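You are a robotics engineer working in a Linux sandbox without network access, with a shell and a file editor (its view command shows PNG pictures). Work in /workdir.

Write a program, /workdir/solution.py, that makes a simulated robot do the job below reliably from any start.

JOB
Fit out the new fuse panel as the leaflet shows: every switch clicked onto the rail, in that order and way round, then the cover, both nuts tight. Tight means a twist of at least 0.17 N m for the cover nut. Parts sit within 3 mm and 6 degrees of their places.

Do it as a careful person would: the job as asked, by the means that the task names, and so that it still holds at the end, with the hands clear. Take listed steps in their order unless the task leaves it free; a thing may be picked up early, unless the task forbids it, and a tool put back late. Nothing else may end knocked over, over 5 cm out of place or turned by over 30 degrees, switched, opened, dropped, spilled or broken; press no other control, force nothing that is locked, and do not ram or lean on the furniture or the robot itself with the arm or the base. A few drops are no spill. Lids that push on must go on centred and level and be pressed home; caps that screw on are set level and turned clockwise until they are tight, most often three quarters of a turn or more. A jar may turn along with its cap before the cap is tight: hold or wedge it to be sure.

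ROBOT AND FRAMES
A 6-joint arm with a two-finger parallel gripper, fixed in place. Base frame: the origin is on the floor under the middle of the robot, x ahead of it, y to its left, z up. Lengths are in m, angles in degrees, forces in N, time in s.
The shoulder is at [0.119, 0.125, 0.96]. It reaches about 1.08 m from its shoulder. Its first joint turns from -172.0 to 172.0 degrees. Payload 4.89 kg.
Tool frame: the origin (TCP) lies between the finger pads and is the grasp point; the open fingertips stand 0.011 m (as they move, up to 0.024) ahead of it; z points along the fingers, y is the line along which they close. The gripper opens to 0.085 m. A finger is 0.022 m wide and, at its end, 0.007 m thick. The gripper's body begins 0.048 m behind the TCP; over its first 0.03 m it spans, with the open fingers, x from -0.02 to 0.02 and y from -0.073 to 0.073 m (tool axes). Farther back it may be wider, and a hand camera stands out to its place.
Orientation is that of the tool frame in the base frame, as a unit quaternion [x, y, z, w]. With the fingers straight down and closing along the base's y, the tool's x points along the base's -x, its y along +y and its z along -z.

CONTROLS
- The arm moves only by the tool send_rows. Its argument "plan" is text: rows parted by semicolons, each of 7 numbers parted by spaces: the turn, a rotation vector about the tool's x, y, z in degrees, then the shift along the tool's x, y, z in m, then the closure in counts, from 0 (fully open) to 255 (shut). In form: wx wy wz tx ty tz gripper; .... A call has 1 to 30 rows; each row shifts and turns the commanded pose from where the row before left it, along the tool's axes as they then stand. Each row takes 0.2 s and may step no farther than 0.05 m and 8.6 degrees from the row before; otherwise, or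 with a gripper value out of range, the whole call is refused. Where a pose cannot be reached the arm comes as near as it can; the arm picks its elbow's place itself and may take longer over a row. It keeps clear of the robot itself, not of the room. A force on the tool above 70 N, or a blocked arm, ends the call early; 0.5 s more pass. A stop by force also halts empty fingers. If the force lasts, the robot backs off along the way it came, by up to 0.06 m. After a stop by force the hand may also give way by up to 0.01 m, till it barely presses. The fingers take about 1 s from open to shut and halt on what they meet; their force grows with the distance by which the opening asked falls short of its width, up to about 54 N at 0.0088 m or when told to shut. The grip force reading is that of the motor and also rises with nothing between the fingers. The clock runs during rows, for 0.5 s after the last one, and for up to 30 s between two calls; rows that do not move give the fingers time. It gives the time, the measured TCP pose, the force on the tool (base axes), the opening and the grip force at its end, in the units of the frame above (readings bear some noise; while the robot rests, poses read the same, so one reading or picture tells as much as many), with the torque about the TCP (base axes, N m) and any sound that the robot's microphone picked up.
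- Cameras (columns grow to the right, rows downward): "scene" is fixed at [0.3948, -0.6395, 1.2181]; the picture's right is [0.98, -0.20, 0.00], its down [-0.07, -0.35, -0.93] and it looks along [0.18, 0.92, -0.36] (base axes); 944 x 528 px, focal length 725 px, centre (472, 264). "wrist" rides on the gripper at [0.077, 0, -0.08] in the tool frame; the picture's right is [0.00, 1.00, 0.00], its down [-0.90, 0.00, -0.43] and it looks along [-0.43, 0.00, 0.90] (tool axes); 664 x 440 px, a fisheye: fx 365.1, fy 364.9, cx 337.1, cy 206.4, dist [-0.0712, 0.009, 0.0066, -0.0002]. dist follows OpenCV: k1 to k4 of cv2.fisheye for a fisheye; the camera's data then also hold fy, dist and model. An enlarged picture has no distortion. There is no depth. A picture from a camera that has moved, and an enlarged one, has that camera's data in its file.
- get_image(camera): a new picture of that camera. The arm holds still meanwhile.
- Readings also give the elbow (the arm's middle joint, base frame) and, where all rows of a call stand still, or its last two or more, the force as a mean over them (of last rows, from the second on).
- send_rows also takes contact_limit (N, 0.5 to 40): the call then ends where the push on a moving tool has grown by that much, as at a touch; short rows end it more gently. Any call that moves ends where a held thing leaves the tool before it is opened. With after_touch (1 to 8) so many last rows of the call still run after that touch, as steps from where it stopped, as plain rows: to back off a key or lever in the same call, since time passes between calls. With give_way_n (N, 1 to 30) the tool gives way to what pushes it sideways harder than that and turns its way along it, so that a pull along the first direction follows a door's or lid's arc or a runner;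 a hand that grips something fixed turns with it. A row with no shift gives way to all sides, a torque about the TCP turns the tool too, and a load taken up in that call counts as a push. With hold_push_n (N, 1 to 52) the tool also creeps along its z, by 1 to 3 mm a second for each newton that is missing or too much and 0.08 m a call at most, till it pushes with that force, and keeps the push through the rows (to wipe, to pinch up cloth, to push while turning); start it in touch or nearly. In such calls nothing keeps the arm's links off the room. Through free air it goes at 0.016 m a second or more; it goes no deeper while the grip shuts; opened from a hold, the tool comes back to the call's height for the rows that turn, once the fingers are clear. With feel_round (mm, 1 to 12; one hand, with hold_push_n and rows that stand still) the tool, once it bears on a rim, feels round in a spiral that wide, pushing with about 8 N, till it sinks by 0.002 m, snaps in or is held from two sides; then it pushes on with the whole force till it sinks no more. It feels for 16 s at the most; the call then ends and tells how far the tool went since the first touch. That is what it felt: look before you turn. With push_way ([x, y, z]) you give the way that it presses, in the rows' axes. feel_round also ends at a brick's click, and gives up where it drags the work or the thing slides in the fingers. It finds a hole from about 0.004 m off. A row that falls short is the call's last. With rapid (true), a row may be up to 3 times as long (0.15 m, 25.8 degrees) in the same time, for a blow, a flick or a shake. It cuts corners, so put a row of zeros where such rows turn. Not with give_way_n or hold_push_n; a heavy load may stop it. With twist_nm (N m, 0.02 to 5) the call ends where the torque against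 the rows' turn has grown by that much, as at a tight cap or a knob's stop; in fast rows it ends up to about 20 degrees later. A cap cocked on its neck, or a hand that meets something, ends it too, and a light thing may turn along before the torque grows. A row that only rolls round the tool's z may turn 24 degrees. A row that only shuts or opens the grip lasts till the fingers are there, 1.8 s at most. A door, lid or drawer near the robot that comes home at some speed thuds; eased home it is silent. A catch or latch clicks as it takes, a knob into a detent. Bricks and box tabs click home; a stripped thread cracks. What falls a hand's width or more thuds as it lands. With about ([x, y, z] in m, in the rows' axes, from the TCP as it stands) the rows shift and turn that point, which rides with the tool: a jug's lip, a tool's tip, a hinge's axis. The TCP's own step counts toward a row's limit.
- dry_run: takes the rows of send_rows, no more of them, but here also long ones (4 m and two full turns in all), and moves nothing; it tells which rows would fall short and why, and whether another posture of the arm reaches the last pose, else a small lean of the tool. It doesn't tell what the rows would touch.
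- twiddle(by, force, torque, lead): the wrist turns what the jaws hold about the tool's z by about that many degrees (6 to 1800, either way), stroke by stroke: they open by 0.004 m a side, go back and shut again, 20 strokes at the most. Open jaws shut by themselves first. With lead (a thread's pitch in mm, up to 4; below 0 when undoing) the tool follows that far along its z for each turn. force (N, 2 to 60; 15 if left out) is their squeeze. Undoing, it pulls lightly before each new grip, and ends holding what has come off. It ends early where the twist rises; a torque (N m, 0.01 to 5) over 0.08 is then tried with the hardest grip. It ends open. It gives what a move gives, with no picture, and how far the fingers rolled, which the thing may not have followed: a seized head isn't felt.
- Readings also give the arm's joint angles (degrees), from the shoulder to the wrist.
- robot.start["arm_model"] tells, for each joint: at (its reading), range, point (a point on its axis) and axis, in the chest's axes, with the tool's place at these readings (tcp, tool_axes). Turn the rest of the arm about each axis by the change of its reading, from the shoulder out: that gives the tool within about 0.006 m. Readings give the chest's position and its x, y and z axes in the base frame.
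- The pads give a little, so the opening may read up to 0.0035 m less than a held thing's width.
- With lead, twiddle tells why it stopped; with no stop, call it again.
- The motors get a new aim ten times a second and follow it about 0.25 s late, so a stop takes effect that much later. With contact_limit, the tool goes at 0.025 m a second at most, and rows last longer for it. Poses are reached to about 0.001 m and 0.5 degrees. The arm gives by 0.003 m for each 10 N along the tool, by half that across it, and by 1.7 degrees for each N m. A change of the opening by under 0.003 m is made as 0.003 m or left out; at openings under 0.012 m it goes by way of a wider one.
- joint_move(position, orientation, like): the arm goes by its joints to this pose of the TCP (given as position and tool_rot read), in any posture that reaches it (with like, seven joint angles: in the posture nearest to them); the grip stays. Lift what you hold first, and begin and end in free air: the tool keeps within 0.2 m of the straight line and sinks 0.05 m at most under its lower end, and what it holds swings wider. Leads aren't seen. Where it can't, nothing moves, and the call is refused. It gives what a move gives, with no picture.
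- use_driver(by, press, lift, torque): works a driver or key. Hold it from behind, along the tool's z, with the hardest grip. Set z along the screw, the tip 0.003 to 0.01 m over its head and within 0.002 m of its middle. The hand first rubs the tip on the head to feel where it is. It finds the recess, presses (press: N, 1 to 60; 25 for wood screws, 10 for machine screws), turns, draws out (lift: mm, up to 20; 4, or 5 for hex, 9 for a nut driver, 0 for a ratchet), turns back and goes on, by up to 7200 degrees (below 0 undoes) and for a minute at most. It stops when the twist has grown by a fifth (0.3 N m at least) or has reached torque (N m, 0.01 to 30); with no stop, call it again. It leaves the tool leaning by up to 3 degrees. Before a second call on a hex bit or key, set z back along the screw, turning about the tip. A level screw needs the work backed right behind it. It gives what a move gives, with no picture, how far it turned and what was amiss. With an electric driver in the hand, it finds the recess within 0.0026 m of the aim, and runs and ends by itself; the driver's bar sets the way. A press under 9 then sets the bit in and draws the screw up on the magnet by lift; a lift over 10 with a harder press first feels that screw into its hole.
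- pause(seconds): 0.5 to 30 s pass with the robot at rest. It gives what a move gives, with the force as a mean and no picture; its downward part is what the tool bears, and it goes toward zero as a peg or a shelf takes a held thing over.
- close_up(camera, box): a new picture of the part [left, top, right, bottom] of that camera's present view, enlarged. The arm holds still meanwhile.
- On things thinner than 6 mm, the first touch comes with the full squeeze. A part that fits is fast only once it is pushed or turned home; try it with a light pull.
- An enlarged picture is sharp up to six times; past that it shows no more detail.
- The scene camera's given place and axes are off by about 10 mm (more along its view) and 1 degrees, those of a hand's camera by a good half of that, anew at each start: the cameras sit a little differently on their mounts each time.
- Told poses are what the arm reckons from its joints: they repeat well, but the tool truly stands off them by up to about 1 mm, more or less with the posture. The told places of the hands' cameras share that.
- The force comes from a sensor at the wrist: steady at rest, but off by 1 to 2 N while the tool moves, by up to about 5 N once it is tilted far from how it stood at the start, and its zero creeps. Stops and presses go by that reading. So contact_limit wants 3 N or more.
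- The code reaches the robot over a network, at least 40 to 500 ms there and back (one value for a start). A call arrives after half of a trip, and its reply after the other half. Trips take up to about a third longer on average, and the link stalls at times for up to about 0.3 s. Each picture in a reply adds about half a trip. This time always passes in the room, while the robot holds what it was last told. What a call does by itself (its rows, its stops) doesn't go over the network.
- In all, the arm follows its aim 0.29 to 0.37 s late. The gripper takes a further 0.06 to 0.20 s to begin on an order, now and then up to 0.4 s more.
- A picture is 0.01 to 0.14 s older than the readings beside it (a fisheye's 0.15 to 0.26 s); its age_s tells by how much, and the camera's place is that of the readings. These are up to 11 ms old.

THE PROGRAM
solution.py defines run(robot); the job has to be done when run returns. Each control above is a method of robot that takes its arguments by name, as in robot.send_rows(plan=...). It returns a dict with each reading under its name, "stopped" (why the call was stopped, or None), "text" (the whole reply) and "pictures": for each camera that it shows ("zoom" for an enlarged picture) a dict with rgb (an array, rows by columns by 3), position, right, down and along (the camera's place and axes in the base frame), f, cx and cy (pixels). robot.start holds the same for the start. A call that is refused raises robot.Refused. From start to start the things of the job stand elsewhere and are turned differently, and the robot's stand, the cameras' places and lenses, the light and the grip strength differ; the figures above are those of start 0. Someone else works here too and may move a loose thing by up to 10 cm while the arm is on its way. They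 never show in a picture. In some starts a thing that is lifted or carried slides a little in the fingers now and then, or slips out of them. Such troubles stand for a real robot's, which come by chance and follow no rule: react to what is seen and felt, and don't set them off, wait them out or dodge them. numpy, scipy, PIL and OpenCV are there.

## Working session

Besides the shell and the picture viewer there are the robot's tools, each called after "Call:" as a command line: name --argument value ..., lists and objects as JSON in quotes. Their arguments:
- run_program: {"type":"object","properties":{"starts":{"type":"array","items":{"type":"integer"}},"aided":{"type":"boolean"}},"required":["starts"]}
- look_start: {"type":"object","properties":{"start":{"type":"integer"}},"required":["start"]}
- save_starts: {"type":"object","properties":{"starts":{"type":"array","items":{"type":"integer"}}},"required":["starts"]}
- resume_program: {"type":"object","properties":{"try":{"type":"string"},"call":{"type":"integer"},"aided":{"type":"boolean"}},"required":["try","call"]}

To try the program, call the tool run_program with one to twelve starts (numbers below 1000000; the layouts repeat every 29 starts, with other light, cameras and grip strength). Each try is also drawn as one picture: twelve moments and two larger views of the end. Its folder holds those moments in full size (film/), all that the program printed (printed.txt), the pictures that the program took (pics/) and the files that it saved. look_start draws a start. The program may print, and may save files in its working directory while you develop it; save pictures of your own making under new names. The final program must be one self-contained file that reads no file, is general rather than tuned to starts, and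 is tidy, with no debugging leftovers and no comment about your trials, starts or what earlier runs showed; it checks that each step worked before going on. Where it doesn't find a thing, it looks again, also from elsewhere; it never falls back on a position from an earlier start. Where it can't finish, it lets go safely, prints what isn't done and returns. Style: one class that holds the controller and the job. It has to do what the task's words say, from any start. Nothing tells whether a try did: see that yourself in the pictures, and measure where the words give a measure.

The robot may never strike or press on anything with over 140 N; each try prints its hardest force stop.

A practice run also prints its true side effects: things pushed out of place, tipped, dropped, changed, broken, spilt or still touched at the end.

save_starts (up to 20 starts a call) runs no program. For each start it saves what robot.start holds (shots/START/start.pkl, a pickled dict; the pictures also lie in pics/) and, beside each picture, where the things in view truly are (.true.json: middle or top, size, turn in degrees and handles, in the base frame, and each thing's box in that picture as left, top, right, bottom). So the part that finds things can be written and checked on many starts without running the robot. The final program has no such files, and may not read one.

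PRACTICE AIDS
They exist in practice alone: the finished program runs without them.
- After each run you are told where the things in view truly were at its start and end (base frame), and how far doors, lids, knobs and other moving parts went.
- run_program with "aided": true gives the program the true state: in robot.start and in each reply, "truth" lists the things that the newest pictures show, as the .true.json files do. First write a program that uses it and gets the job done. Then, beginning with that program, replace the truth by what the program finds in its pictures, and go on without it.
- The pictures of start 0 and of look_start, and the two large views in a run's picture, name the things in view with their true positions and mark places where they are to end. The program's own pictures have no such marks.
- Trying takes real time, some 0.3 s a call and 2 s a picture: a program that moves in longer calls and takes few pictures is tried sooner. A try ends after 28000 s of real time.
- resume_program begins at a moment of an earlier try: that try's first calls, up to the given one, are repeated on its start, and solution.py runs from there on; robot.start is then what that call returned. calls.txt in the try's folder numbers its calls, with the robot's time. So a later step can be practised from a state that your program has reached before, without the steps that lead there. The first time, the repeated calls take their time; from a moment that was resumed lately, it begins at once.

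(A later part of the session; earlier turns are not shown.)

```bash
cd /workdir; cat src/a_geom.py src/b_shapes.py
```

```text
"""Fits out the fuse panel: ten switches onto the rail, the cover, two nuts.

Lengths are in mm, angles in degrees, forces in N. A pose is a 4 x 4 matrix in the base frame.
A block is the matrix that maps the cube [-1, 1]^3 onto a box; solids are stacks of blocks.
"""
from contextlib import suppress
from functools import cache, partial
from itertools import islice, product
from types import SimpleNamespace

import cv2
import numpy as np
from numpy.linalg import inv, norm
from scipy.ndimage import gaussian_filter, gaussian_filter1d
from scipy.optimize import least_squares, linear_sum_assignment
from scipy.spatial.transform import Rotation


def changed(record, **fields):
    return SimpleNamespace(**{**vars(record), **fields})


# ---------------------------------------------------------------- geometry

def shift(x=0.0, y=0.0, z=0.0):
    pose = np.eye(4)
    pose[:3, 3] = x, y, z
    return pose


def turn(x=0.0, y=0.0, z=0.0):
    """The pose of a rotation vector."""
    pose = np.eye(4)
    pose[:3, :3] = cv2.Rodrigues(np.radians([x, y, z]))[0]
    return pose


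def screw(six):
    """The pose of a shift and a rotation vector."""
    return shift(*six[:3]) @ turn(*six[3:])


def unscrew(pose):
    return np.r_[pose[:3, 3], Rotation.from_matrix(pose[:3, :3]).as_rotvec(degrees=True)]


def place(pose, points):
    return np.asarray(points, float) @ pose[:3, :3].T + pose[:3, 3]


def heading(vector):
    return np.degrees(np.arctan2(vector[1], vector[0]))


def wrap(angle):
    return (angle + 180) % 360 - 180


def block(x0, x1, y0, y1, z0, z1):
    size = np.abs([x1 - x0, y1 - y0, z1 - z0, 2]) / 2
    return shift((x0 + x1) / 2, (y0 + y1) / 2, (z0 + z1) / 2) @ np.diag(size)


def beam(start, end, side, radius):
    """The block round a link from start to end; side is a unit vector across it."""
    along = (end - start) / norm(end - start)
    box = shift(*(start + end) / 2)
    box[:3, :3] = np.c_[along * (norm(end - start) / 2 + radius), side * radius,
                        np.cross(along, side) * radius]
    return box


def grown(blocks, margin):
    blocks = blocks.copy()
    blocks[:, :3, :3] *= 1 + margin / norm(blocks[:, :3, :3], axis=1, keepdims=True)
    return blocks


def corners(blocks):
    cube = np.array(list(product((-1, 1), (-1, 1), (-1, 1), (1,))), float)
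    return (cube @ blocks.transpose(0, 2, 1))[..., :3].reshape(-1, 3)


def lowest(blocks):
    return (blocks[:, 2, 3] - np.abs(blocks[:, 2, :3]).sum(1)).min()


def clearance(these, those, enough=60.0):
    """The smallest gap between two solids, by separating axes; below zero where they overlap."""
    extent = [np.abs(solid[:, :3, :3]).sum(2) for solid in (these, those)]
    apart = np.abs(these[:, None, :3, 3] - those[None, :, :3, 3]) - extent[0][:, None] - extent[1]
    i, j = np.nonzero(apart.max(2) < enough)
    if not len(i):
        return enough
    a, b = these[i, :3, :3], those[j, :3, :3]
    ua, ub = a.transpose(0, 2, 1), b.transpose(0, 2, 1)
    axes = np.concatenate([ua, ub, np.cross(ua[:, :, None], ub[:, None]).reshape(-1, 9, 3)], 1)
    axes /= norm(axes, axis=2, keepdims=True) + 1e-9
    between = np.abs(axes @ (these[i, :3, 3] - those[j, :3, 3])[..., None])[..., 0]
    gap = between - np.abs(axes @ a).sum(2) - np.abs(axes @ b).sum(2)
    gap[norm(axes, axis=2) < 0.5] = -np.inf
    return min(enough, gap.max(1).min())


def inside(points, blocks):
    """Which points lie in one of the blocks."""
    within = np.zeros(len(points), bool)
    for back in inv(blocks):
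        within |= (np.abs(place(back, points)) < 1).all(1)
    return within


def hidden(points, eye, blocks):
    """Which points the blocks hide from the eye; a point on a block's own edge isn't hidden."""
    if not len(blocks):
        return np.zeros(len(points), bool)
    if len(blocks) > 1 and len(blocks) * len(points) > 30000:        # by halves, to save memory
        return hidden(points, eye, blocks[::2]) | hidden(points, eye, blocks[1::2])
    back = inv(blocks)
    limit = (1 - 0.25 / norm(blocks[:, :3, :3], axis=1))[:, None]
    start = points @ back[:, :3, :3].transpose(0, 2, 1) + back[:, None, :3, 3]
    way = (back[:, :3, :3] @ eye + back[:, :3, 3])[:, None] - start + 1e-12
    a, b = (-limit - start) / way, (limit - start) / way
    enter, leave = np.minimum(a, b).max(2), np.maximum(a, b).min(2)
    return (np.minimum(leave, 1) > np.maximum(enter, 0)).any(0)


# ---------------------------------------------------------------- the robot

DOWN = turn(y=180)                                   # fingers down, closing along y
CAMERA = shift(77, 0, -80) @ turn(y=-25.4) @ turn(z=90)
SHOULDER = np.array([60.0, 0.0, 960.0])
UPPER_ARM, FOREARM, WRIST_SIDE, WRIST_AHEAD, HAND_LENGTH = 425.0, 392.2, 133.5, 100.0, 242.0
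ROLL_LIMIT = 171.0
WIDEST = 85.0
APPROACH = 60.0                                      # the straight way in to a grip


def fingertip(opening):
    """How far the fingertips stand ahead of the TCP."""
    return np.interp(opening, (0, 28, 40, 52, 64, 75, 85), (24, 23.7, 22.6, 20.7, 18, 14.8, 11))


@cache
def hand_blocks(opening, way_in=0.0):
    """The hand, camera last; with way_in, all that it sweeps as it comes in from that far."""
    half, tip, wide = opening / 2, fingertip(opening), 64 + opening / 7
    spans = [(-width, width, side * (half + inner), side * (half + outer), tip - far, tip - near)
             for side in (-1, 1) for width, inner, outer, far, near in
             ((11, 0, 7, 38, 0), (8, 0, 14, 38, 5), (15, 0, 21, 46, 29), (18, -8, 34, 66, 42))]
    spans += [(-20, 20, -wide, wide, -100, -48), (-39, 39, -39, 39, -300, -98),
              (-57, -30, -20, 20, -128, -83), (38, 103, -16, 16, -130, -82)]
    return np.array([block(*span[:4], span[4] - way_in, span[5]) for span in spans])


def posture(tool):
    """The last joint's angle and the links' blocks for a tool pose; None if it is out of reach."""
    wrist = tool[:3, 3] - HAND_LENGTH * tool[:3, 2] - SHOULDER
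    if norm(wrist[:2]) < 2 * WRIST_SIDE:
        return None
    pan = np.arctan2(wrist[1], wrist[0]) - np.arcsin(WRIST_SIDE / norm(wrist[:2]))
    out, side = np.array([np.cos(pan), np.sin(pan), 0]), np.array([-np.sin(pan), np.cos(pan), 0])
    ahead = np.cross(tool[:3, 2], side)
    if norm(ahead) < 0.35:
        return None
    ahead /= norm(ahead)
    knee = wrist - WRIST_AHEAD * ahead
    end = knee - WRIST_SIDE * side
    if not 250 < norm(end) < 803 or ahead @ out < 0.2:
        return None
    roll = np.degrees(np.arctan2(tool[:3, 0] @ np.cross(ahead, tool[:3, 2]), -tool[:3, 0] @ ahead))
    if abs(roll) > ROLL_LIMIT + 2:
        return None
    rise = np.arctan2(end[2], end @ out) + np.arccos(
        (UPPER_ARM ** 2 + end @ end - FOREARM ** 2) / (2 * UPPER_ARM * norm(end)))
    if pan > np.radians(30) and rise > np.radians(103):     # the elbow would meet the body
        return None
    elbow = UPPER_ARM * (np.cos(rise) * out + [0, 0, np.sin(rise)])
    links = [beam(elbow, end, side, 58), beam(end, knee, ahead, 45), beam(knee, wrist, side, 42)]
    return SimpleNamespace(roll=roll, stretch=norm(end), links=shift(*SHOULDER) @ np.array(links))


def roll_of(tool):
    """The last joint's angle for a tool pose; infinite if it is out of reach."""
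    return getattr(posture(tool), 'roll', np.inf)


def lean_and_yaw(tool):
    """Splits a tool pose into a lean (a level rotation vector) and a yaw of the hanging tool."""
    axis = np.cross([0, 0, -1], tool[:3, 2])
    lean = axis / (norm(axis) + 1e-12) * np.degrees(np.arctan2(norm(axis), -tool[2, 2]))
    return lean, heading((turn(*-lean) @ tool @ DOWN)[:3, 0])


def glide(start, goal, step=45.0):
    """Reachable poses on the straight way to the goal, turning as the last joint allows."""
    (lean0, yaw0), (lean1, yaw1) = lean_and_yaw(start), lean_and_yaw(goal)
    move, short = goal[:3, 3] - start[:3, 3], wrap(yaw1 - yaw0)
    for swing in (short, short - np.copysign(360, short)):
        count = int(max(norm(move) / step, np.hypot(norm(lean1 - lean0), swing) / 7.5)) + 1
        poses = [shift(*start[:3, 3] + t * move) @ turn(*lean0 + t * (lean1 - lean0))
                 @ turn(z=yaw0 + t * swing) @ DOWN for t in np.arange(1, count + 1) / count]
        arms = [posture(pose) for pose in poses]
        if all(arms):
            rolls = [arm.roll for arm in [posture(start)] + arms if arm]
            if np.abs(np.diff(rolls)).max(initial=0) < 90:
                return poses
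    return None


def viewpoint(target, distance, yaw, slant):
    """The tool pose whose camera looks at the target, slant off the vertical."""
    eye = shift(*target) @ turn(z=yaw) @ DOWN @ turn(y=-slant) @ turn(z=90) @ shift(z=-distance)
    return eye @ inv(CAMERA)


# ---------------------------------------------------------------- the things

ORDER = ('red', 'black', 'grey', 'grey', 'blue', 'blue', 'orange', 'green', 'yellow', 'green')
LABELS = {'red': (0.96, 0.35, 0.35), 'black': (0.41, 0.41, 0.41), 'grey': (0.55, 0.57, 0.59),
          'blue': (0.35, 0.50, 0.86), 'orange': (1.12, 0.64, 0.35), 'green': (0.40, 0.68, 0.42),
          'yellow': (1.11, 0.98, 0.40)}  # as shares of the body's white
WIDE = ('red', 'black')                 # the main switch and the earth trip take two ways each
WAY = 18.2                              # pitch along the rail
BOARD, FLOOR, SEAT, RAIL_TOP, STOP_TOP, RIM = 11.0, 16.6, 17.5, 22.6, 44.8, 65.9
STUD_X, STUD_TOP = 135.0, 83.0
SHOULDER_TOP, NOSE_TOP, LEVER_TOP = 47.0, 69.0, 77.0
UPRIGHT, SIDE, END = np.eye(4), turn(y=90), turn(x=90)       # how a part may rest


def loop(points):
    return list(zip(points, points[1:] + points[:1]))


def rectangle(x0, x1, y0, y1, z):
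    return loop([(x0, y0, z), (x1, y0, z), (x1, y1, z), (x0, y1, z)])


def circle(x, y, z, radius, sides=12):
    """Short chords that touch the circle in their middles."""
    angles = np.arange(sides) * 2 * np.pi / sides
    outer = radius / np.cos(np.pi / sides)
    return loop([(x + outer * np.cos(a), y + outer * np.sin(a), z) for a in angles])


def prism(profile, half):
    """The edges of a (y, z) profile drawn out along x."""
    ends = [[(x, y, z) for y, z in profile] for x in (-half, half)]
    return loop(ends[0]) + loop(ends[1]) + list(zip(*ends))


def cylinder(x, y, z0, z1, radius):
    return [shift(x, y) @ turn(z=a) @ block(-0.92 * radius, 0.92 * radius, -0.38 * radius,
                                           0.38 * radius, z0, z1) for a in (0, 45, 90, 135)]


def shape(edges, blocks, spacing, lines=(), twin=turn(z=180), drop=0.0):
    """A thing as points along its edges and thin dark lines, and as a solid.

    twin is the change of pose after which it looks much the same; drop is how far above the
    table it may be let go.
    """
    points, tangents, is_line = [], [], []
    for index, (a, b) in enumerate(np.array(list(edges) + list(lines), float)):
        count = max(1, int(norm(b - a) / spacing))
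        points += [a + (b - a) * (i + 0.5) / count for i in range(count)]
        tangents += [(b - a) / norm(b - a)] * count
        is_line += [index >= len(edges)] * count
    blocks = np.array(blocks)
    low, high = corners(blocks).min(0), corners(blocks).max(0)
    return SimpleNamespace(points=np.array(points), tangents=np.array(tangents), blocks=blocks,
                           is_line=np.array(is_line), middle=(low + high) / 2,
                           radius=norm(high - low) / 2, twin=twin, drop=drop)


def joined(things, poses):
    """Several shapes as one, with the middle of the first."""
    whole = SimpleNamespace(**vars(things[0]))
    pairs = list(zip(things, poses))
    whole.points = np.concatenate([place(pose, thing.points) for thing, pose in pairs])
    whole.tangents = np.concatenate([thing.tangents @ pose[:3, :3].T for thing, pose in pairs])
    whole.blocks = np.concatenate([pose @ thing.blocks for thing, pose in pairs])
    whole.is_line = np.concatenate([thing.is_line for thing in things])
    return whole


def switch_shape(ways):
    """Origin under the middle, x along the rail, the lever towards -y."""
    half = ways * WAY / 2 - 0.27
    body = [(-41.5, 0), (-18, 0), (-18, 5), (18, 5), (18, 0), (41.5, 0), (41.5, SHOULDER_TOP),
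            (-41.5, SHOULDER_TOP)]
    nose = [(-22.5, SHOULDER_TOP), (22.5, SHOULDER_TOP), (22.5, NOSE_TOP), (-22.5, NOSE_TOP)]
    lever = [(-17.5, NOSE_TOP), (-11.5, NOSE_TOP), (-11.5, LEVER_TOP), (-17.5, LEVER_TOP)]
    edges = prism(body, half) + prism(nose, half - 0.25) + prism(lever, half - 1.3)
    for x, y in product(WAY * (np.arange(ways) - (ways - 1) / 2), (-32, 32)):
        edges += circle(x, y, SHOULDER_TOP, 3.5, 8)
    blocks = [block(-half, half, -41.5, 41.5, 5, SHOULDER_TOP),
              block(-half, half, -41.5, -18, 0, 6), block(-half, half, 18, 41.5, 0, 6),
              block(0.25 - half, half - 0.25, -22.5, 22.5, SHOULDER_TOP - 1, NOSE_TOP),
              block(1.3 - half, half - 1.3, -17.5, -11.5, NOSE_TOP - 1, LEVER_TOP)]
    switch = shape(edges, blocks, 3.0)
    switch.half = half
    return switch


def box_shape():
    """Origin on the table under the middle, x from the first way to the last."""
    edges = (rectangle(-155, 155, -70, 70, RIM) + rectangle(-152.2, 152.2, -67.2, 67.2, RIM)
             + rectangle(-175, 175, -80, 80, BOARD))
    blocks = [block(-175, 175, -80, 80, 0, BOARD), block(-155, 155, -70, 70, 1, FLOOR),
              block(-110, 110, -17.2, 17.2, FLOOR - 1, RAIL_TOP)]
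    lines = []
    for s in (-1, 1):
        edges += [((-105, 17.2 * s, RAIL_TOP), (105, 17.2 * s, RAIL_TOP))]
        edges += rectangle(109.8 * s, 116.9 * s, -22, 22, STOP_TOP)
        lines += [((WAY * i, 24 * s, FLOOR), (WAY * i, 62 * s, FLOOR)) for i in range(-5, 6)]
        blocks += [block(-155, 155, 67.2 * s, 70 * s, BOARD, RIM),
                   block(152.2 * s, 155 * s, -70, 70, BOARD, RIM),
                   block(109.8 * s, 116.9 * s, -22, 22, FLOOR - 1, STOP_TOP),
                   block(128 * s, 142 * s, -7, 7, FLOOR - 1, RIM),
                   block(132.5 * s, 137.5 * s, -2.5, 2.5, RIM - 1, STUD_TOP)]
    return shape(edges, blocks, 5.0, lines)


def cover_shape():
    """Origin under the middle, the label bar towards +y."""
    edges = (rectangle(-155, 155, -70, 70, 3) + rectangle(-110.2, 110.2, -23.3, 23.3, 3)
             + prism([(39, 3), (53, 3), (53, 19), (39, 19)], 108.5))
    blocks = [block(-108.5, 108.5, 39, 53, 2, 19)]
    for s in (-1, 1):
        edges += circle(STUD_X * s, 0, 3, 3.3)
        blocks += [block(-155, 155, 23.3 * s, 70 * s, 0, 3),
                   block(110.2 * s, 155 * s, -70, 70, 0, 3)]
    return shape(edges, blocks, 5.0)


def nut_shape():
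    """Origin under the middle: a knurled barrel on a narrower foot."""
    edges = (circle(0, 0, 14, 11.07, 36) + circle(0, 0, 2.9, 11.5, 36) + circle(0, 0, 0, 8.8, 24)
             + circle(0, 0, 14, 2.84, 14) + circle(0, 0, 0, 2.84, 14))
    blocks = cylinder(0, 0, 2.9, 14, 11.9) + [turn(z=a) @ block(-6.2, 6.2, -6.2, 6.2, 0, 4) for a in (0, 45)]
    return shape(edges, blocks, 3.0, twin=shift(z=14) @ turn(x=180), drop=2.5)


def leaflet_shape():
    """Origin on the table at the middle of the sheet's lower edge; it leans back towards +y."""
    lean = shift(z=6) @ turn(x=60)
    edges = [place(lean, edge) for edge in rectangle(-210, 210, 0, 297, 0)]
    return shape(edges, [lean @ block(-210, 210, 0, 297, -4, 0), block(-210, 210, 1, 193, 0, 5)], 10.0)


BREAKER, DOUBLE = switch_shape(1), switch_shape(2)
BOX, COVER, NUT, LEAFLET = box_shape(), cover_shape(), nut_shape(), leaflet_shape()


def resting(thing, rotation):
    """The pose, so turned, in which a shape rests on z = 0 with its middle over the origin."""
    x, y, _ = place(rotation, thing.middle)
    return shift(-x, -y, -min(lowest(rotation @ thing.blocks), *place(rotation, thing.points)[:, 2])) @ rotation


def tilts(thing, step):
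    """All the ways in which a shape may lean after a fall, but for those of its twin."""
    limit = 50 if thing is COVER else 90 if thing is NUT else 180
    rings = [(lean, 1 if thing is NUT else max(1, round(180 * np.sin(np.radians(lean)) / step)))
             for lean in np.linspace(0, limit, round(limit / step) + 1)]
    return [turn(y=lean) @ turn(z=180 * i / count) for lean, count in rings for i in range(count)]


def shape_of(kind):
    return {'nut': NUT, 'cover': COVER}.get(kind, DOUBLE if kind in WIDE else BREAKER)


def slot_of(index):
    """The pose in the box of the switch with this place in the order."""
    ways = [2 if kind in WIDE else 1 for kind in ORDER]
    return shift(WAY * (sum(ways[:index]) + ways[index] / 2 - 6), 0, SEAT)


# ---------------------------------------------------------------- grips

def grip_at(tips, width, merit=0.0, spare=9):
    """A grip with the fingertips at this pose in a thing's frame, opened by spare on the way in."""
    return SimpleNamespace(tool=tips @ shift(z=-fingertip(width)), width=width, opening=width + spare,
                           merit=merit)


def fitting_grips(kind):
    """The grips from straight above in which a thing can be fitted."""
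    if kind == 'nut':
        return [grip_at(shift(z=6) @ turn(z=yaw) @ DOWN, 24) for yaw in range(0, 360, 20)]
    if kind == 'cover':
        return [grip_at(shift(0, 46, 5.5) @ turn(z=yaw) @ DOWN, 14) for yaw in (0, 180)]
    aside = 0 if kind in WIDE else 4.5          # keeps the fingers off the switch to the left
    return [grip_at(shift(aside, 0, SHOULDER_TOP + 1.8) @ turn(z=yaw) @ DOWN, 45, merit)
            for yaw, merit in ((0, 0.5), (180, 0.0))]


@cache
def moving_grips(kind, cramped):
    """Grips for moving a thing: a list for each way of coming at it, the firmest first.

    Those for cramped places open less, and make do with less of the pads, on any side.
    """
    thing = shape_of(kind)
    if kind == 'cover':
        faces = [(shift(x, 46, 11.5), 14, 14, 7.5, 150) for x in ((-80, -40, 0, 40, 80) if cramped else (0,))]
    elif kind == 'nut':
        faces = [(shift(z=9) @ turn(z=yaw), 24, 2, 6, 20) for yaw in range(0, 180, 30)]
        faces += [(shift(z=7) @ turn(x=90), 14, 8, 8, 100)]
    else:
        faces = [(shift(z=58), 45, thing.half, 11, 130),
                 (shift(z=46) @ turn(z=90), 2 * thing.half, 22, 23, 250)]
        faces += [(shift(0, y, 23.5) @ turn(x=90), 47, thing.half, 9.5, 160) for y in (-32, 32)]
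    if cramped and kind in ORDER:
        faces += [(shift(0, y, 26) @ turn(z=90), 2 * thing.half, 13, 21, 250) for y in (-28, 0, 28)]
    groups = []
    for (frame, width, half_x, half_z, ample), angle in product(faces, range(0, 360, 10)):
        face = np.array(list(product(np.arange(1 - half_x, half_x, 2), [0],
                                     np.arange(1 - half_z, half_z, 2))))
        x, _, z = place(inv(turn(y=angle) @ DOWN), face).T
        options = []
        for depth in range(-10, 15, 2):
            shares = [((4 * ((np.abs(x - side) < 11) & (z < depth)).sum() - abs(side) / 4) / ample, side)
                      for side in range(-18, 19, 3)]
            grips = (grip_at(frame @ turn(y=angle) @ DOWN @ shift(side, 0, depth), width, min(share, 2) - 2,
                             5 if cramped else 9)
                     for share, side in sorted(shares, reverse=True) if share > (0.55 if cramped else 1))
            options += islice((grip for grip in grips if clearance(
                grip.tool @ shift(z=1.3) @ hand_blocks(grip.opening, APPROACH), thing.blocks, 2) > 1.4),
                None if cramped or kind == 'nut' else 1)
        options.sort(key=lambda grip: -grip.merit)
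        if options:
            groups += [options, [changed(grip, tool=grip.tool @ turn(z=180)) for grip in options]]
    return groups


def from_above(pose, grip):
    """Whether this grip on a thing at this pose comes from above and keeps clear of z = 0."""
    tool = pose @ grip.tool
    return tool[2, 2] < -0.5 and lowest(tool @ hand_blocks(grip.width)) > 1.4


@cache
def ways_to_set_down(kind, cramped):
    """The poses in which a thing may rest, upright last, each with the grips that can leave it so."""
    thing = shape_of(kind)
    if kind in ORDER:
        rotations = [SIDE, inv(SIDE)] + [END, inv(END)] * cramped
    else:
        rotations = [SIDE @ turn(z=spin) for spin in range(0, 360, 30)] + [NUT.twin] if kind == 'nut' else []
    rests = [resting(thing, rotation) for rotation in rotations + [UPRIGHT]]
    return [(rest, [[grip for grip in group if from_above(shift(z=thing.drop) @ rest, grip)]
                    for group in moving_grips(kind, cramped)]) for rest in rests]
```

```bash
cd /workdir; cat src/c_vision.py; cat harness.py
```

```text
# ---------------------------------------------------------------- vision

NOTHING = np.zeros((0, 4, 4))


def make_view(picture, hand):
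    """A pinhole picture with its camera's pose and the blocks of the hand in front of it."""
    told = shift(*np.array(picture['position']) * 1000)
    axes = np.c_[picture['right'], picture['down'], picture['along']]
    told[:3, :3] = Rotation.from_matrix(axes).as_matrix()
    lens = np.array([[picture['f'], 0, picture['cx'] - 0.5], [0, picture['f'], picture['cy'] - 0.5],
                     [0, 0, 1]])
    return SimpleNamespace(rgb=np.ascontiguousarray(picture['rgb'], np.uint8), told=told, pose=told,
                           lens=lens, hand=hand)


def project(view, points):
    ray = place(inv(view.pose), points) @ view.lens.T
    return (ray[..., :2] / np.maximum(ray[..., 2:], 1e-3)).astype(np.float32)


def sample(view, points):
    """The colours at an array of points (rows, columns, 3)."""
    return np.float32(cv2.remap(view.rgb, project(view, points), None, cv2.INTER_LINEAR,
                                borderMode=cv2.BORDER_REPLICATE))


def softened(view, blur):
    """The picture blurred and on a log scale, so that edges count alike in light and shade."""
    return np.log(cv2.GaussianBlur(np.float32(view.rgb), (0, 0), blur) + 25)


def in_sight(view, points, blocks):
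    pixels = project(view, points)
    seen = ((pixels > 3) & (pixels < np.array(view.rgb.shape[1::-1]) - 4)).all(1)
    seen[seen] = ~hidden(points[seen], view.pose[:3, 3], np.concatenate([blocks, view.hand]))
    return seen


def edge_candidates(view, thing, pose, reach, others):
    """For each edge point in sight, the strongest edges that the picture shows to either side."""
    points, tangents = place(pose, thing.points), thing.tangents @ pose[:3, :3].T
    rays = points - view.pose[:3, 3]
    normals = np.cross(rays / norm(rays, axis=1, keepdims=True), tangents)
    use = in_sight(view, points, np.concatenate([pose @ thing.blocks, others]))
    use &= norm(normals, axis=1) > 0.35
    if use.sum() < 8:
        return None
    points, tangents, normals = points[use], tangents[use], normals[use]
    normals /= norm(normals, axis=1, keepdims=True)
    pixel = np.median(rays[use] @ view.pose[:3, 2]) / view.lens[0, 0]
    blur = max(0.7 * pixel, 0.15, reach / 45)
    across = np.arange(-int(reach / blur * 1.5) - 4, int(reach / blur * 1.5) + 5) * blur / 1.5
    strip = points[:, None] + across[:, None] * normals[:, None]
    profile = np.mean([sample(view, strip + t * max(pixel, 0.3) * tangents[:, None])
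                       for t in (-1.5, -0.5, 0.5, 1.5)], 0)
    step = norm(gaussian_filter1d(profile, 1.5, axis=1, order=1), axis=2) * 2.6
    dip = gaussian_filter1d(profile.mean(2), max(1.5, 0.5 / blur), axis=1)
    dip = np.maximum(gaussian_filter1d(profile.mean(2), 4 + 1.5 / blur, axis=1) - dip, 0) * 2
    contrast = np.where(thing.is_line[use, None], dip, step)
    before, here, after = contrast[:, :-2], contrast[:, 1:-1], contrast[:, 2:]
    peak = np.where((here > before) & (here >= after), here, 0)
    fine = (before - after) / np.minimum(2 * (before - 2 * here + after), -1e-6)
    best = np.argsort(-peak, axis=1)[:, :7]
    strength = np.take_along_axis(peak, best, 1)
    offsets = np.take_along_axis(across[1:-1] + fine.clip(-1, 1) * blur / 1.5, best, 1)
    faint = np.clip(np.take_along_axis(profile.mean(2)[:, 1:-1], best, 1) / 8, 5, 14)
    weights = strength ** 2 / (strength ** 2 + faint ** 2)
    return points, normals, offsets, weights, np.full(len(points), pixel)


def fit(thing, pose, views, slack, others=NOTHING, frame=None, grain=0.25):
    """Moves a shape, by about slack (three shifts, three turns, in the frame), onto its edges.

    Returns the pose, the share of the edge points in sight that the pictures bear out, and
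    their number. grain is how closely the edges are expected to agree.
    """
    frame = shift(*place(pose, thing.middle)) if frame is None else frame
    slack = np.maximum(slack, 1e-3)
    wide = 1.5 * (slack[:3].max() + np.radians(slack[3:].max()) * thing.radius)
    total, support, count = np.zeros(6), 0.0, 0
    for first, reach in ((True, wide), (False, min(wide, 2.5)), (False, 0)):
        found = [edge_candidates(view, thing, pose, reach + 3 * grain + 1, others) for view in views]
        if not any(found):
            return pose, 0.0, 0
        points, normals, offsets, weights, pixels = map(np.concatenate, zip(*filter(None, found)))
        normals = normals @ frame[:3, :3]
        rows = np.c_[normals, np.radians(np.cross(place(inv(frame), points), normals))]
        tight = np.maximum(0.8 * pixels, grain)[:, None]

        def agreement(moves, width, every=1):
            miss = offsets[::every] - (moves @ rows[::every].T)[..., None]
            return weights[::every] * np.maximum(1 - (miss / (2.5 * width[::every])) ** 2, 0) ** 2

        def settle(move, widths):
            for width in widths:
                votes = agreement(move, np.maximum(tight, width))
                aims = (votes * offsets).sum(1) / (votes.sum(1) + 1e-9)
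                pull = rows.T * votes.max(1) / np.maximum(tight[:, 0], width) ** 2 / 4
                move = np.linalg.solve(pull @ rows + np.diag(slack ** -2.0),
                                       pull @ aims - total / slack ** 2)
            return move

        starts, coarse = np.zeros((1, 6)), reach / 9
        if first:
            tries = np.random.default_rng(0).uniform(-1.2, 1.2, (1500, 6)) * slack
            merit = agreement(tries, np.maximum(tight, coarse), len(rows) // 200 + 1).max(2).mean(1)
            starts = np.r_[starts, tries[np.argsort(-merit)[:6]]]
        moves = np.array([settle(start, coarse * np.array([1, 1, 0.7, 0.5, 0.3, 0.2, 0, 0]))
                          for start in starts])
        merit = agreement(moves, tight).max(2).mean(1)
        best = np.argmax(merit - 0.004 * (((total + moves) / slack) ** 2).sum(1))
        pose = frame @ screw(moves[best]) @ inv(frame) @ pose
        total, support, count = total + moves[best], merit[best], len(rows)
    return pose, support, count


def open_sight(view, blocks):
    """A picture that is 1 where neither the hand nor the blocks stand in the way, else 0."""
    rows, columns = view.rgb.shape[:2]
    u, v = np.meshgrid(np.arange(3, columns, 8), np.arange(3, rows, 8))
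    far = place(view.pose, np.c_[u.ravel(), v.ravel(), np.ones(u.size)] @ inv(view.lens).T * 3000)
    clear = ~hidden(far, view.pose[:3, 3], np.concatenate([blocks, view.hand]))
    clear = cv2.erode(clear.reshape(u.shape).astype(np.float32), np.ones((3, 3)), borderValue=0)
    return cv2.resize(clear, (columns, rows), interpolation=cv2.INTER_NEAREST)


def make_scan(frame, size, cell, top=0):
    """A level grid, centred in the frame, on which to seek things that rest up to top above it.

    Its edges(level) are to tell, from 0 to 1000, how clear an edge there is in each of eight
    directions and each cell, over the grid's whole depth from that level up.
    """
    corner = frame @ shift(-size[0] / 2, -size[1] / 2)
    return SimpleNamespace(frame=corner @ np.diag([cell, cell, cell, 1]), cell=cell, edges=None,
                           shape=(int(top / cell) + 1, int(size[1] / cell), int(size[0] / cell)))


def view_scan(views, frame, size, cell, hiding=NOTHING):
    """A scan of the edges that the views show, where the hiding blocks aren't in their way."""
    scan, layers = make_scan(frame, size, cell), []
    for view in views:
        pixel = (view.pose[2, 3] - frame[2, 3]) / view.lens[0, 0]
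        layers.append((softened(view, 0.35 * cell / pixel), open_sight(view, hiding)))

    @cache
    def edges(level):
        total, seen = np.zeros((8, *scan.shape[1:]), np.float32), 0.25
        for view, pair in zip(views, layers):
            plane = view.lens @ (inv(view.pose) @ scan.frame @ shift(z=level))[:3, [0, 1, 3]]
            image, clear = (cv2.warpPerspective(layer, plane, scan.shape[:0:-1], flags=cv2.INTER_LINEAR
                                                | cv2.WARP_INVERSE_MAP) for layer in pair)
            dx, dy = cv2.Scharr(image, -1, 1, 0) / 16, cv2.Scharr(image, -1, 0, 1) / 16
            cos, sin, power = (cv2.transform(a * b, np.ones((1, 3)) / 3) for a, b in
                               ((dx + dy, dx - dy), (2 * dx, dy), (np.hypot(dx, dy),) * 2))
            for k, angle in enumerate(np.arange(8, dtype=np.float32) * np.pi / 4):
                along = cos * np.cos(angle) + sin * np.sin(angle)
                total[k] += np.maximum(-2 * along - power, 0) / (power + 0.02) * clear
            seen = seen + clear
        cross = cv2.getStructuringElement(cv2.MORPH_CROSS, (3, 3))
        return np.array([cv2.dilate(layer, cross).ravel() for layer in 1000 * total / seen], np.uint16)

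    scan.edges = edges
    return scan


def edge_cloud(views, heights):
    """Rows of x, y, z and heading for the edge points, at these heights, that the views agree on."""
    soft = [changed(view, rgb=softened(view, 1.2)) for view in views]
    cloud = [np.zeros((0, 4))]
    for view in soft:
        dx, dy = (cv2.Scharr(view.rgb, -1, *order) for order in ((1, 0), (0, 1)))
        edges = cv2.Canny(np.int16(1000 * dx), np.int16(1000 * dy), 300, 600, L2gradient=True)
        v, u = (index[::4][:30000] for index in np.nonzero(edges * open_sight(view, NOTHING)))
        if not len(u):
            continue
        channel = np.hypot(dx[v, u], dy[v, u]).argmax(1)
        across = np.c_[dx[v, u, channel], dy[v, u, channel], np.zeros(len(u))]
        across /= norm(across, axis=1, keepdims=True)
        eye, back = view.pose[:3, 3], view.pose[:3, :3] @ inv(view.lens)
        rays = (np.c_[u, v, np.ones(len(u))][:, None] + np.arange(-6, 7, 2)[:, None] * across[:, None]) @ back.T
        rays /= rays[..., 2:]

        def profiles(other, height):
            colours = sample(other, eye + rays * (height - eye[2]))
            return (colours - colours.mean(1, keepdims=True)).reshape(len(u), -1)

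        own, votes = profiles(view, 0), np.zeros((len(heights), len(u)))
        for (k, height), other in product(enumerate(heights), soft):
            if other is not view:
                seen = profiles(other, height)
                votes[k] += np.maximum(2 * (own * seen).sum(1) / (own ** 2 + seen ** 2).sum(1), 0) ** 4
        points = eye + rays[:, 3] * (heights[votes.argmax(0)] - eye[2])[:, None]
        along = np.cross(np.cross(rays[:, 3], np.cross(across, [0, 0, 1]) @ back.T), [0, 0, 1])
        cloud.append(np.c_[points, heading(along.T)][votes.max(0) > (len(views) - 1) / 3])
    return np.concatenate(cloud)


def cloud_scan(cloud, frame, size, cell, top):
    """A scan of the edges in a cloud of edge points."""
    scan = make_scan(frame, size, cell, top)
    cells = np.c_[(cloud[:, 3] / 22.5 + 0.5) % 8, place(inv(scan.frame), cloud[:, :3])[:, ::-1] + 0.5]
    bins = [np.arange(count + 1) for count in (8, scan.shape[0] + int(260 / cell), *scan.shape[1:])]
    density = gaussian_filter(np.histogramdd(cells, bins)[0].astype(np.float32), (0.6, 0.7, 0.7, 0.7),
                              mode=('wrap', 'constant', 'constant', 'constant'))
    maps = np.uint16(1000 * density / (density + 0.045 * cell))
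    scan.edges = lambda level: maps[:, level:level + scan.shape[0]].reshape(8, -1)
    return scan


def sweep(thing, rest, scan, count, turn_range=360):
    """The likeliest poses in the scan, with scores, for a shape that rests so, by its upper edges."""
    points, tangents = place(rest, thing.points), thing.tangents @ rest[:3, :3].T
    upper = (np.abs(tangents[:, 2]) < 0.75) & ~thing.is_line
    for x, y in product((-1500, 1500), repeat=2):
        upper &= ~hidden(points, np.array([x, y, 10000.0]), rest @ thing.blocks)
    chosen = np.flatnonzero(upper)[np.linspace(0, upper.sum() - 1, 64).astype(int)]
    points, headings = points[chosen] / scan.cell, heading(tangents[chosen].T)
    stacks = [scan.edges(max(round(level), 0)) for level in points[:, 2]]
    reach = int(norm(points[:, :2], axis=1).max()) + 2
    margin = reach * (scan.shape[2] + 1)
    size = np.prod(scan.shape) - 2 * margin
    best, best_yaw = np.zeros(size, np.uint16), np.zeros(size, np.float32)
    for yaw in np.arange(0, turn_range, np.degrees(1.8 / reach)):
        offsets = np.round(place(turn(z=yaw), points)).astype(int) @ [1, scan.shape[2], 0] + margin
        score = np.zeros(size, np.uint16)
        for stack, k, at in zip(stacks, np.round((headings + yaw) / 22.5).astype(int) % 8, offsets):
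            score += stack[k, at:at + size]
        best_yaw[score > best] = yaw
        np.maximum(best, score, out=best)
    best, best_yaw = (np.pad(values, margin).reshape(scan.shape) for values in (best, best_yaw))
    found, apart = [], int(12 / scan.cell)
    for _ in range(count):
        k, j, i = np.unravel_index(best.argmax(), scan.shape)
        pose = scan.frame @ shift(i, j, k) @ np.diag([1 / scan.cell] * 3 + [1])
        found.append((best[k, j, i] / 64000, pose @ turn(z=best_yaw[k, j, i]) @ rest))
        best[:, max(j - apart, 0):j + apart + 1, max(i - apart, 0):i + apart + 1] = 0
    return found


def mount_and_box(sightings, box):
    """The camera's error on its mount and the box's pose, from (view, box as it sees it) pairs."""
    def unpack(x):
        return screw(x[:6]), shift(*x[6:9]) @ turn(z=x[9])

    def misses(x):
        mount, guess = unpack(x)
        middle = shift(*BOX.middle)
        errors = [unscrew(inv(guess @ middle) @ view.told @ mount @ inv(view.pose) @ seen @ middle)
                  for view, seen in sightings]
        return np.r_[(np.array(errors) / [0.5, 0.5, 0.5, 0.15, 0.15, 0.08]).ravel(),
                     x[:6] / [8, 8, 15, 1, 1, 1]]

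    result = least_squares(misses, np.r_[np.zeros(6), box[:3, 3], heading(box[:3, 0])],
                           loss='soft_l1')
    return *unpack(result.x), np.median(np.abs(result.fun))


def colour_at(thing, pose, spots, views, others):
    """The median colour of these spots of a shape in each view that shows enough of them."""
    points, colours = place(pose, spots), []
    for view in views:
        seen = in_sight(view, points, np.concatenate([pose @ thing.blocks, others]))
        colours.append(np.median(sample(view, points[None, seen])[0], 0) if seen.sum() > 5
                       else np.full(3, np.nan))
    return np.array(colours)


def is_brass(pose, views, others):
    """Whether what looks like a nut at this pose has a nut's colour."""
    spots = [(radius * np.cos(a), radius * np.sin(a), z) for a in np.arange(12) * np.pi / 6
             for radius, z in ((7.5, -0.2), (12.1, 6), (12.1, 11), (7.5, 14.2))]
    red, _, blue = colour_at(NUT, pose, spots, views, others).T
    return ((red - blue) > 0.38 * red).any()


def label_misfits(thing, pose, views, others):
    """How far a part's label is in colour from each kind of its shape; all 0 if it isn't seen."""
    if thing is NUT or thing is COVER:
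        return {'nut' if thing is NUT else 'cover': 0.0}
    across = np.linspace(2.5 - thing.half, thing.half - 2.5, 5)
    label = (list(product(across, (-20, 0, 11, 13, 15, 17, 19, 20), [NOSE_TOP + 0.3]))
             + list(product(across, (-17.8, -11.2), (72, 75)))
             + list(product(across, (-15.5, -13.5), [LEVER_TOP + 0.3])))
    body = (list(product(across, (-39, -26, 26, 39), [SHOULDER_TOP + 0.3])) if pose[2, 2] > 0.7 else
            list(product((-thing.half, thing.half), np.linspace(-35, 35, 5), (15, 35)))
            + list(product(across, (-41.5, 41.5), (15, 35))))
    shares = np.log((colour_at(thing, pose, label, views, others) + 1)
                    / (colour_at(thing, pose, body, views, others) + 1))
    shares = shares[np.isfinite(shares).all(1)]
    vividness = np.array([[0.7], [0.85], [1], [1.15], [1.3]])         # cameras differ in it
    return {kind: (np.median(shares, 0) - vividness * np.log(colour)).std(1).min() if len(shares) else 0.0
            for kind, colour in LABELS.items() if shape_of(kind) is thing}


def print_contrast(pose, view):
    """How much a switch's label varies where the print should be, opposite the lever."""
    spots = np.stack(np.meshgrid(np.linspace(-4.5, 4.5, 30), np.linspace(4, 8, 8), [NOSE_TOP]), -1)
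    return sample(view, place(pose, spots[:, :, 0])).mean(2).std(1).mean()
# development wrapper: logs to log.txt in the run folder, saves views and state snapshots
import glob,pickle,time,traceback,builtins,copy,os,json
for _f in sorted(glob.glob('/workdir/src/[a-d]_*.py')): exec(compile(open(_f).read(),_f,'exec'))
np.set_printoptions(precision=2,suppress=True,linewidth=200)
LOG=open('log.txt','a',buffering=1)
def log(*a): builtins.print(*a,file=LOG)
def print(*a): builtins.print(*a); log('PRINT',*a)
_fit=fit
FITLOG=[False]; QUIET=[0]; FITS=open('fits.pkl','ab')
def fit(thing,pose,views,slack,*a,**k):
    r=_fit(thing,pose,views,slack,*a,**k)
    if FITLOG[0] and r[2]:
        nm={id(BREAKER):'brk',id(DOUBLE):'dbl',id(NUT):'nut',id(COVER):'cov',id(LEAFLET):'leaf'}.get(id(thing),'box')
        pickle.dump(dict(n=views[0].n,nm=nm,thing=thing if nm=='box' else None,pose=pose,slack=slack,a=a,k=k,r=r,by=FITLOG[0]),FITS); FITS.flush()
        log('      fit',nm,'sup %.2f n %d'%r[1:],unscrew(inv(pose)@r[0]))
    return r
class Counter:
    def __init__(s,r): s.r=r; s.n=0; s.start=r.start; s.Refused=r.Refused; s.open_from=None
    def __getattr__(s,k):
        f=getattr(s.r,k)
        def g(**kw):
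            s.n+=1
            if s.open_from is not None and k=='send_rows':
                rows=kw['plan'].split('; '); i,c=s.open_from
                kw['plan']='; '.join(r if j<len(rows)-i else r.rsplit(' ',1)[0]+' %d'%c for j,r in enumerate(rows))
            return f(**kw)
        return g
def packed(views): return [SimpleNamespace(**{**vars(v),'rgb':cv2.imencode('.png',v.rgb.astype('u1'))[1]}) for v in views]
class Dev(PanelFitter):
    drops={}        # step name -> where to open the fingers on the carry to the box: 'box', 'any'
    def __init__(s,robot):
        PanelFitter.__init__(s,Counter(robot)); s.stock=0; s.step=None
        s.rng=np.random.default_rng(int(os.getcwd().split('start')[-1].split('_')[0])+1000*int(os.getcwd().split('/')[-1][:3]))
    def rel(s,T): return T if s.box is None else inv(s.box)@T
    def state(s): return {k:v for k,v in vars(s).items() if k not in('robot','reply','drops','rng')}
    def inject(s,poses):
        how=s.drops.pop(s.step)
        P=np.array([s.rel(p)[:3,3] for p in poses]); ok=np.flatnonzero((abs(P[:,0])<190)&(abs(P[:,1])<100) if how=='box' else np.ones(len(P),bool))
        ok=ok[np.r_[True,norm(np.diff(P[ok],axis=0),axis=1)>8]]
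        i=max(int(s.rng.choice(ok)),1); part=s.held; grip=s.grip
        log('INJECT',s.step,P[i].round())
        if i>25: PanelFitter.send(s,poses[:i-25]); poses=poses[i-25:]; i=25
        s.held=None; s.robot.open_from=(len(poses[:i+3])-i+1,int(255*(1-(grip.width+14)/85)))
        try: PanelFitter.send(s,poses[:i+3])
        finally: s.robot.open_from=None
        s.held=part; PanelFitter.send(s,[s.aim]*2)
    def send(s,poses,**k):
        if s.held and s.step in s.drops and len(poses)>6 and not k and abs(s.rel(poses[-1])[0,3])<150 and abs(s.rel(poses[-1])[1,3])<70 and norm((poses[0]-poses[-1])[:2,3])>50: s.inject(poses)
        try: return PanelFitter.send(s,poses,**k)
        finally:
            r=s.reply; T=s.rel(s.tool); R=np.eye(3) if s.box is None else s.box[:3,:3]
            if not QUIET[0] or r['stopped'] or 'out of reach' in r['text']: log('  #%d t%.0f'%(s.robot.n,r['time']),len(poses),k or '',T[:3,3].round(1),'lag',((s.tool[:3,3]-s.aim[:3,3])@R).round(1),unscrew(s.tool@inv(s.aim))[3:]@R,'F',(s.force@R).round(1),'w%.1f'%s.opening,r.get('heard',''),(r['stopped'] or '')[:50],'SHORT' if 'out of reach' in r['text'] else '','M%.2f'%r['moment'][2] if 'tighten' in str(s.step) or 'twist_nm' in k else '')
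    def picture(s):
        v=PanelFitter.picture(s); v.n=s.robot.n; v.tool=s.tool
        pickle.dump(packed([v])[0],open('view%d.pkl'%v.n,'wb'))
        return v
    def look_from(s,poses):
        QUIET[0]+=1
        try: return PanelFitter.look_from(s,poses)
        finally: QUIET[0]-=1
    def look_about(s,spot):
        views=PanelFitter.look_about(s,spot)
        pickle.dump(([v.n for v in views],s.state(),spot),open('about%d.pkl'%s.robot.n,'wb')); log('ABOUT #%d'%s.robot.n,len(views),place(inv(s.box),spot).round())
        return views
    def snapshot(s,tag): pickle.dump(s.state(),open('state_%s_%d.pkl'%(tag,s.robot.n),'wb'))
    def restore(s,path):
        path=glob.glob(path)[0]; d=pickle.load(open(path,'rb')); vars(s).update(d); s.robot.n=int(path[:-4].split('_')[-1])
        for p in s.loose+s.fitted: p.shape=shape_of(p.kind)
    def attempt(s,name,step):
        s.step=name
        if name in s.skip: return True
        s.snapshot(name.replace(' ','-')); log('STEP #%d'%s.robot.n,name)
        return PanelFitter.attempt(s,name,step)
    skip=()
    def adopt(s,guesses,views,least):
        n=len(s.loose); t=time.time(); PanelFitter.adopt(s,guesses,views,least)
        log('   adopt %.0fs'%(time.time()-t),[(p.kind,s.rel(p.pose)[:3,3].round().tolist(),*([] if s.lies_flat(p) else [p.pose[2,:3].round(2).tolist()])) for p in s.loose[n:]])
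    def inspect(s,part,view):
        k=part.kind; before=part.pose
        r=PanelFitter.inspect(s,part,view)
        log('   inspect',r,k,part.kind,{a:round(float(b),2) for a,b in label_misfits(part.shape,part.pose,[view],s.world(part)).items()},'print %.0f %.0f'%(print_contrast(part.pose,view),print_contrast(part.pose@part.shape.twin,view)))
        pickle.dump(dict(n=view.n,pose=part.pose,kind=part.kind,others=s.world(part)),open('inspect.pkl','ab'))
        return r
    def take_stock(s,views):
        t=time.time(); s.stock+=1
        pickle.dump(([v.n for v in views],s.state()),open('stock%d.pkl'%s.stock,'wb'))
        PanelFitter.take_stock(s,views)
        log('STOCK %.1fs'%(time.time()-t),'mount',unscrew(s.mount),'box',s.box[:3,3],'missing',s.missing())
def _wrap(name,fits=False,snap=False):
    base=getattr(PanelFitter,name)
    def f(s,*a,**k):
        if snap: s.snapshot(name)
        log(name.upper(),'#%d'%s.robot.n,*[getattr(x,'kind',x) for x in a if isinstance(x,(int,str)) or hasattr(x,'kind')]); t=time.time()
        old=FITLOG[0]; FITLOG[0]=fits and name
        try: r=base(s,*a,**k)
        finally: FITLOG[0]=old
        if name=='plan_move': log('   plan %.1fs'%(time.time()-t),*(('width',r[0].width,'grip',unscrew(r[0].tool),'goal',unscrew(s.rel(r[1]))) if r else ['NONE']))
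        if name=='measure_held': log('   slide',unscrew(s.in_hand@s.grip.tool),r)
        if name=='in_place': log('   in place',r)
        return r
    setattr(Dev,name,f)
_wrap('recover',snap=True)
for n in('reach','grasp','set_down','plan_move','press_home','let_go','turn_tight'): _wrap(n)
for n in('confirm','sight','measure_held','in_place'): _wrap(n,fits=True)
def resume(robot,path,drops={}):
    d=Dev(robot); d.restore('/workdir/runs/'+path); d.drops=dict(drops); at=d.step; names=[]
    real=Dev.attempt; Dev.attempt=lambda s,name,step:names.append(name) or True
    _p=builtins.print; builtins.print=lambda *a,**k:None
    try: PanelFitter.run(d)
    finally: Dev.attempt=real; builtins.print=_p
    d.skip=tuple(names[:names.index(at)])
    if 'recover' in path:
        d.step=at; d.recover()
    d.run()
```

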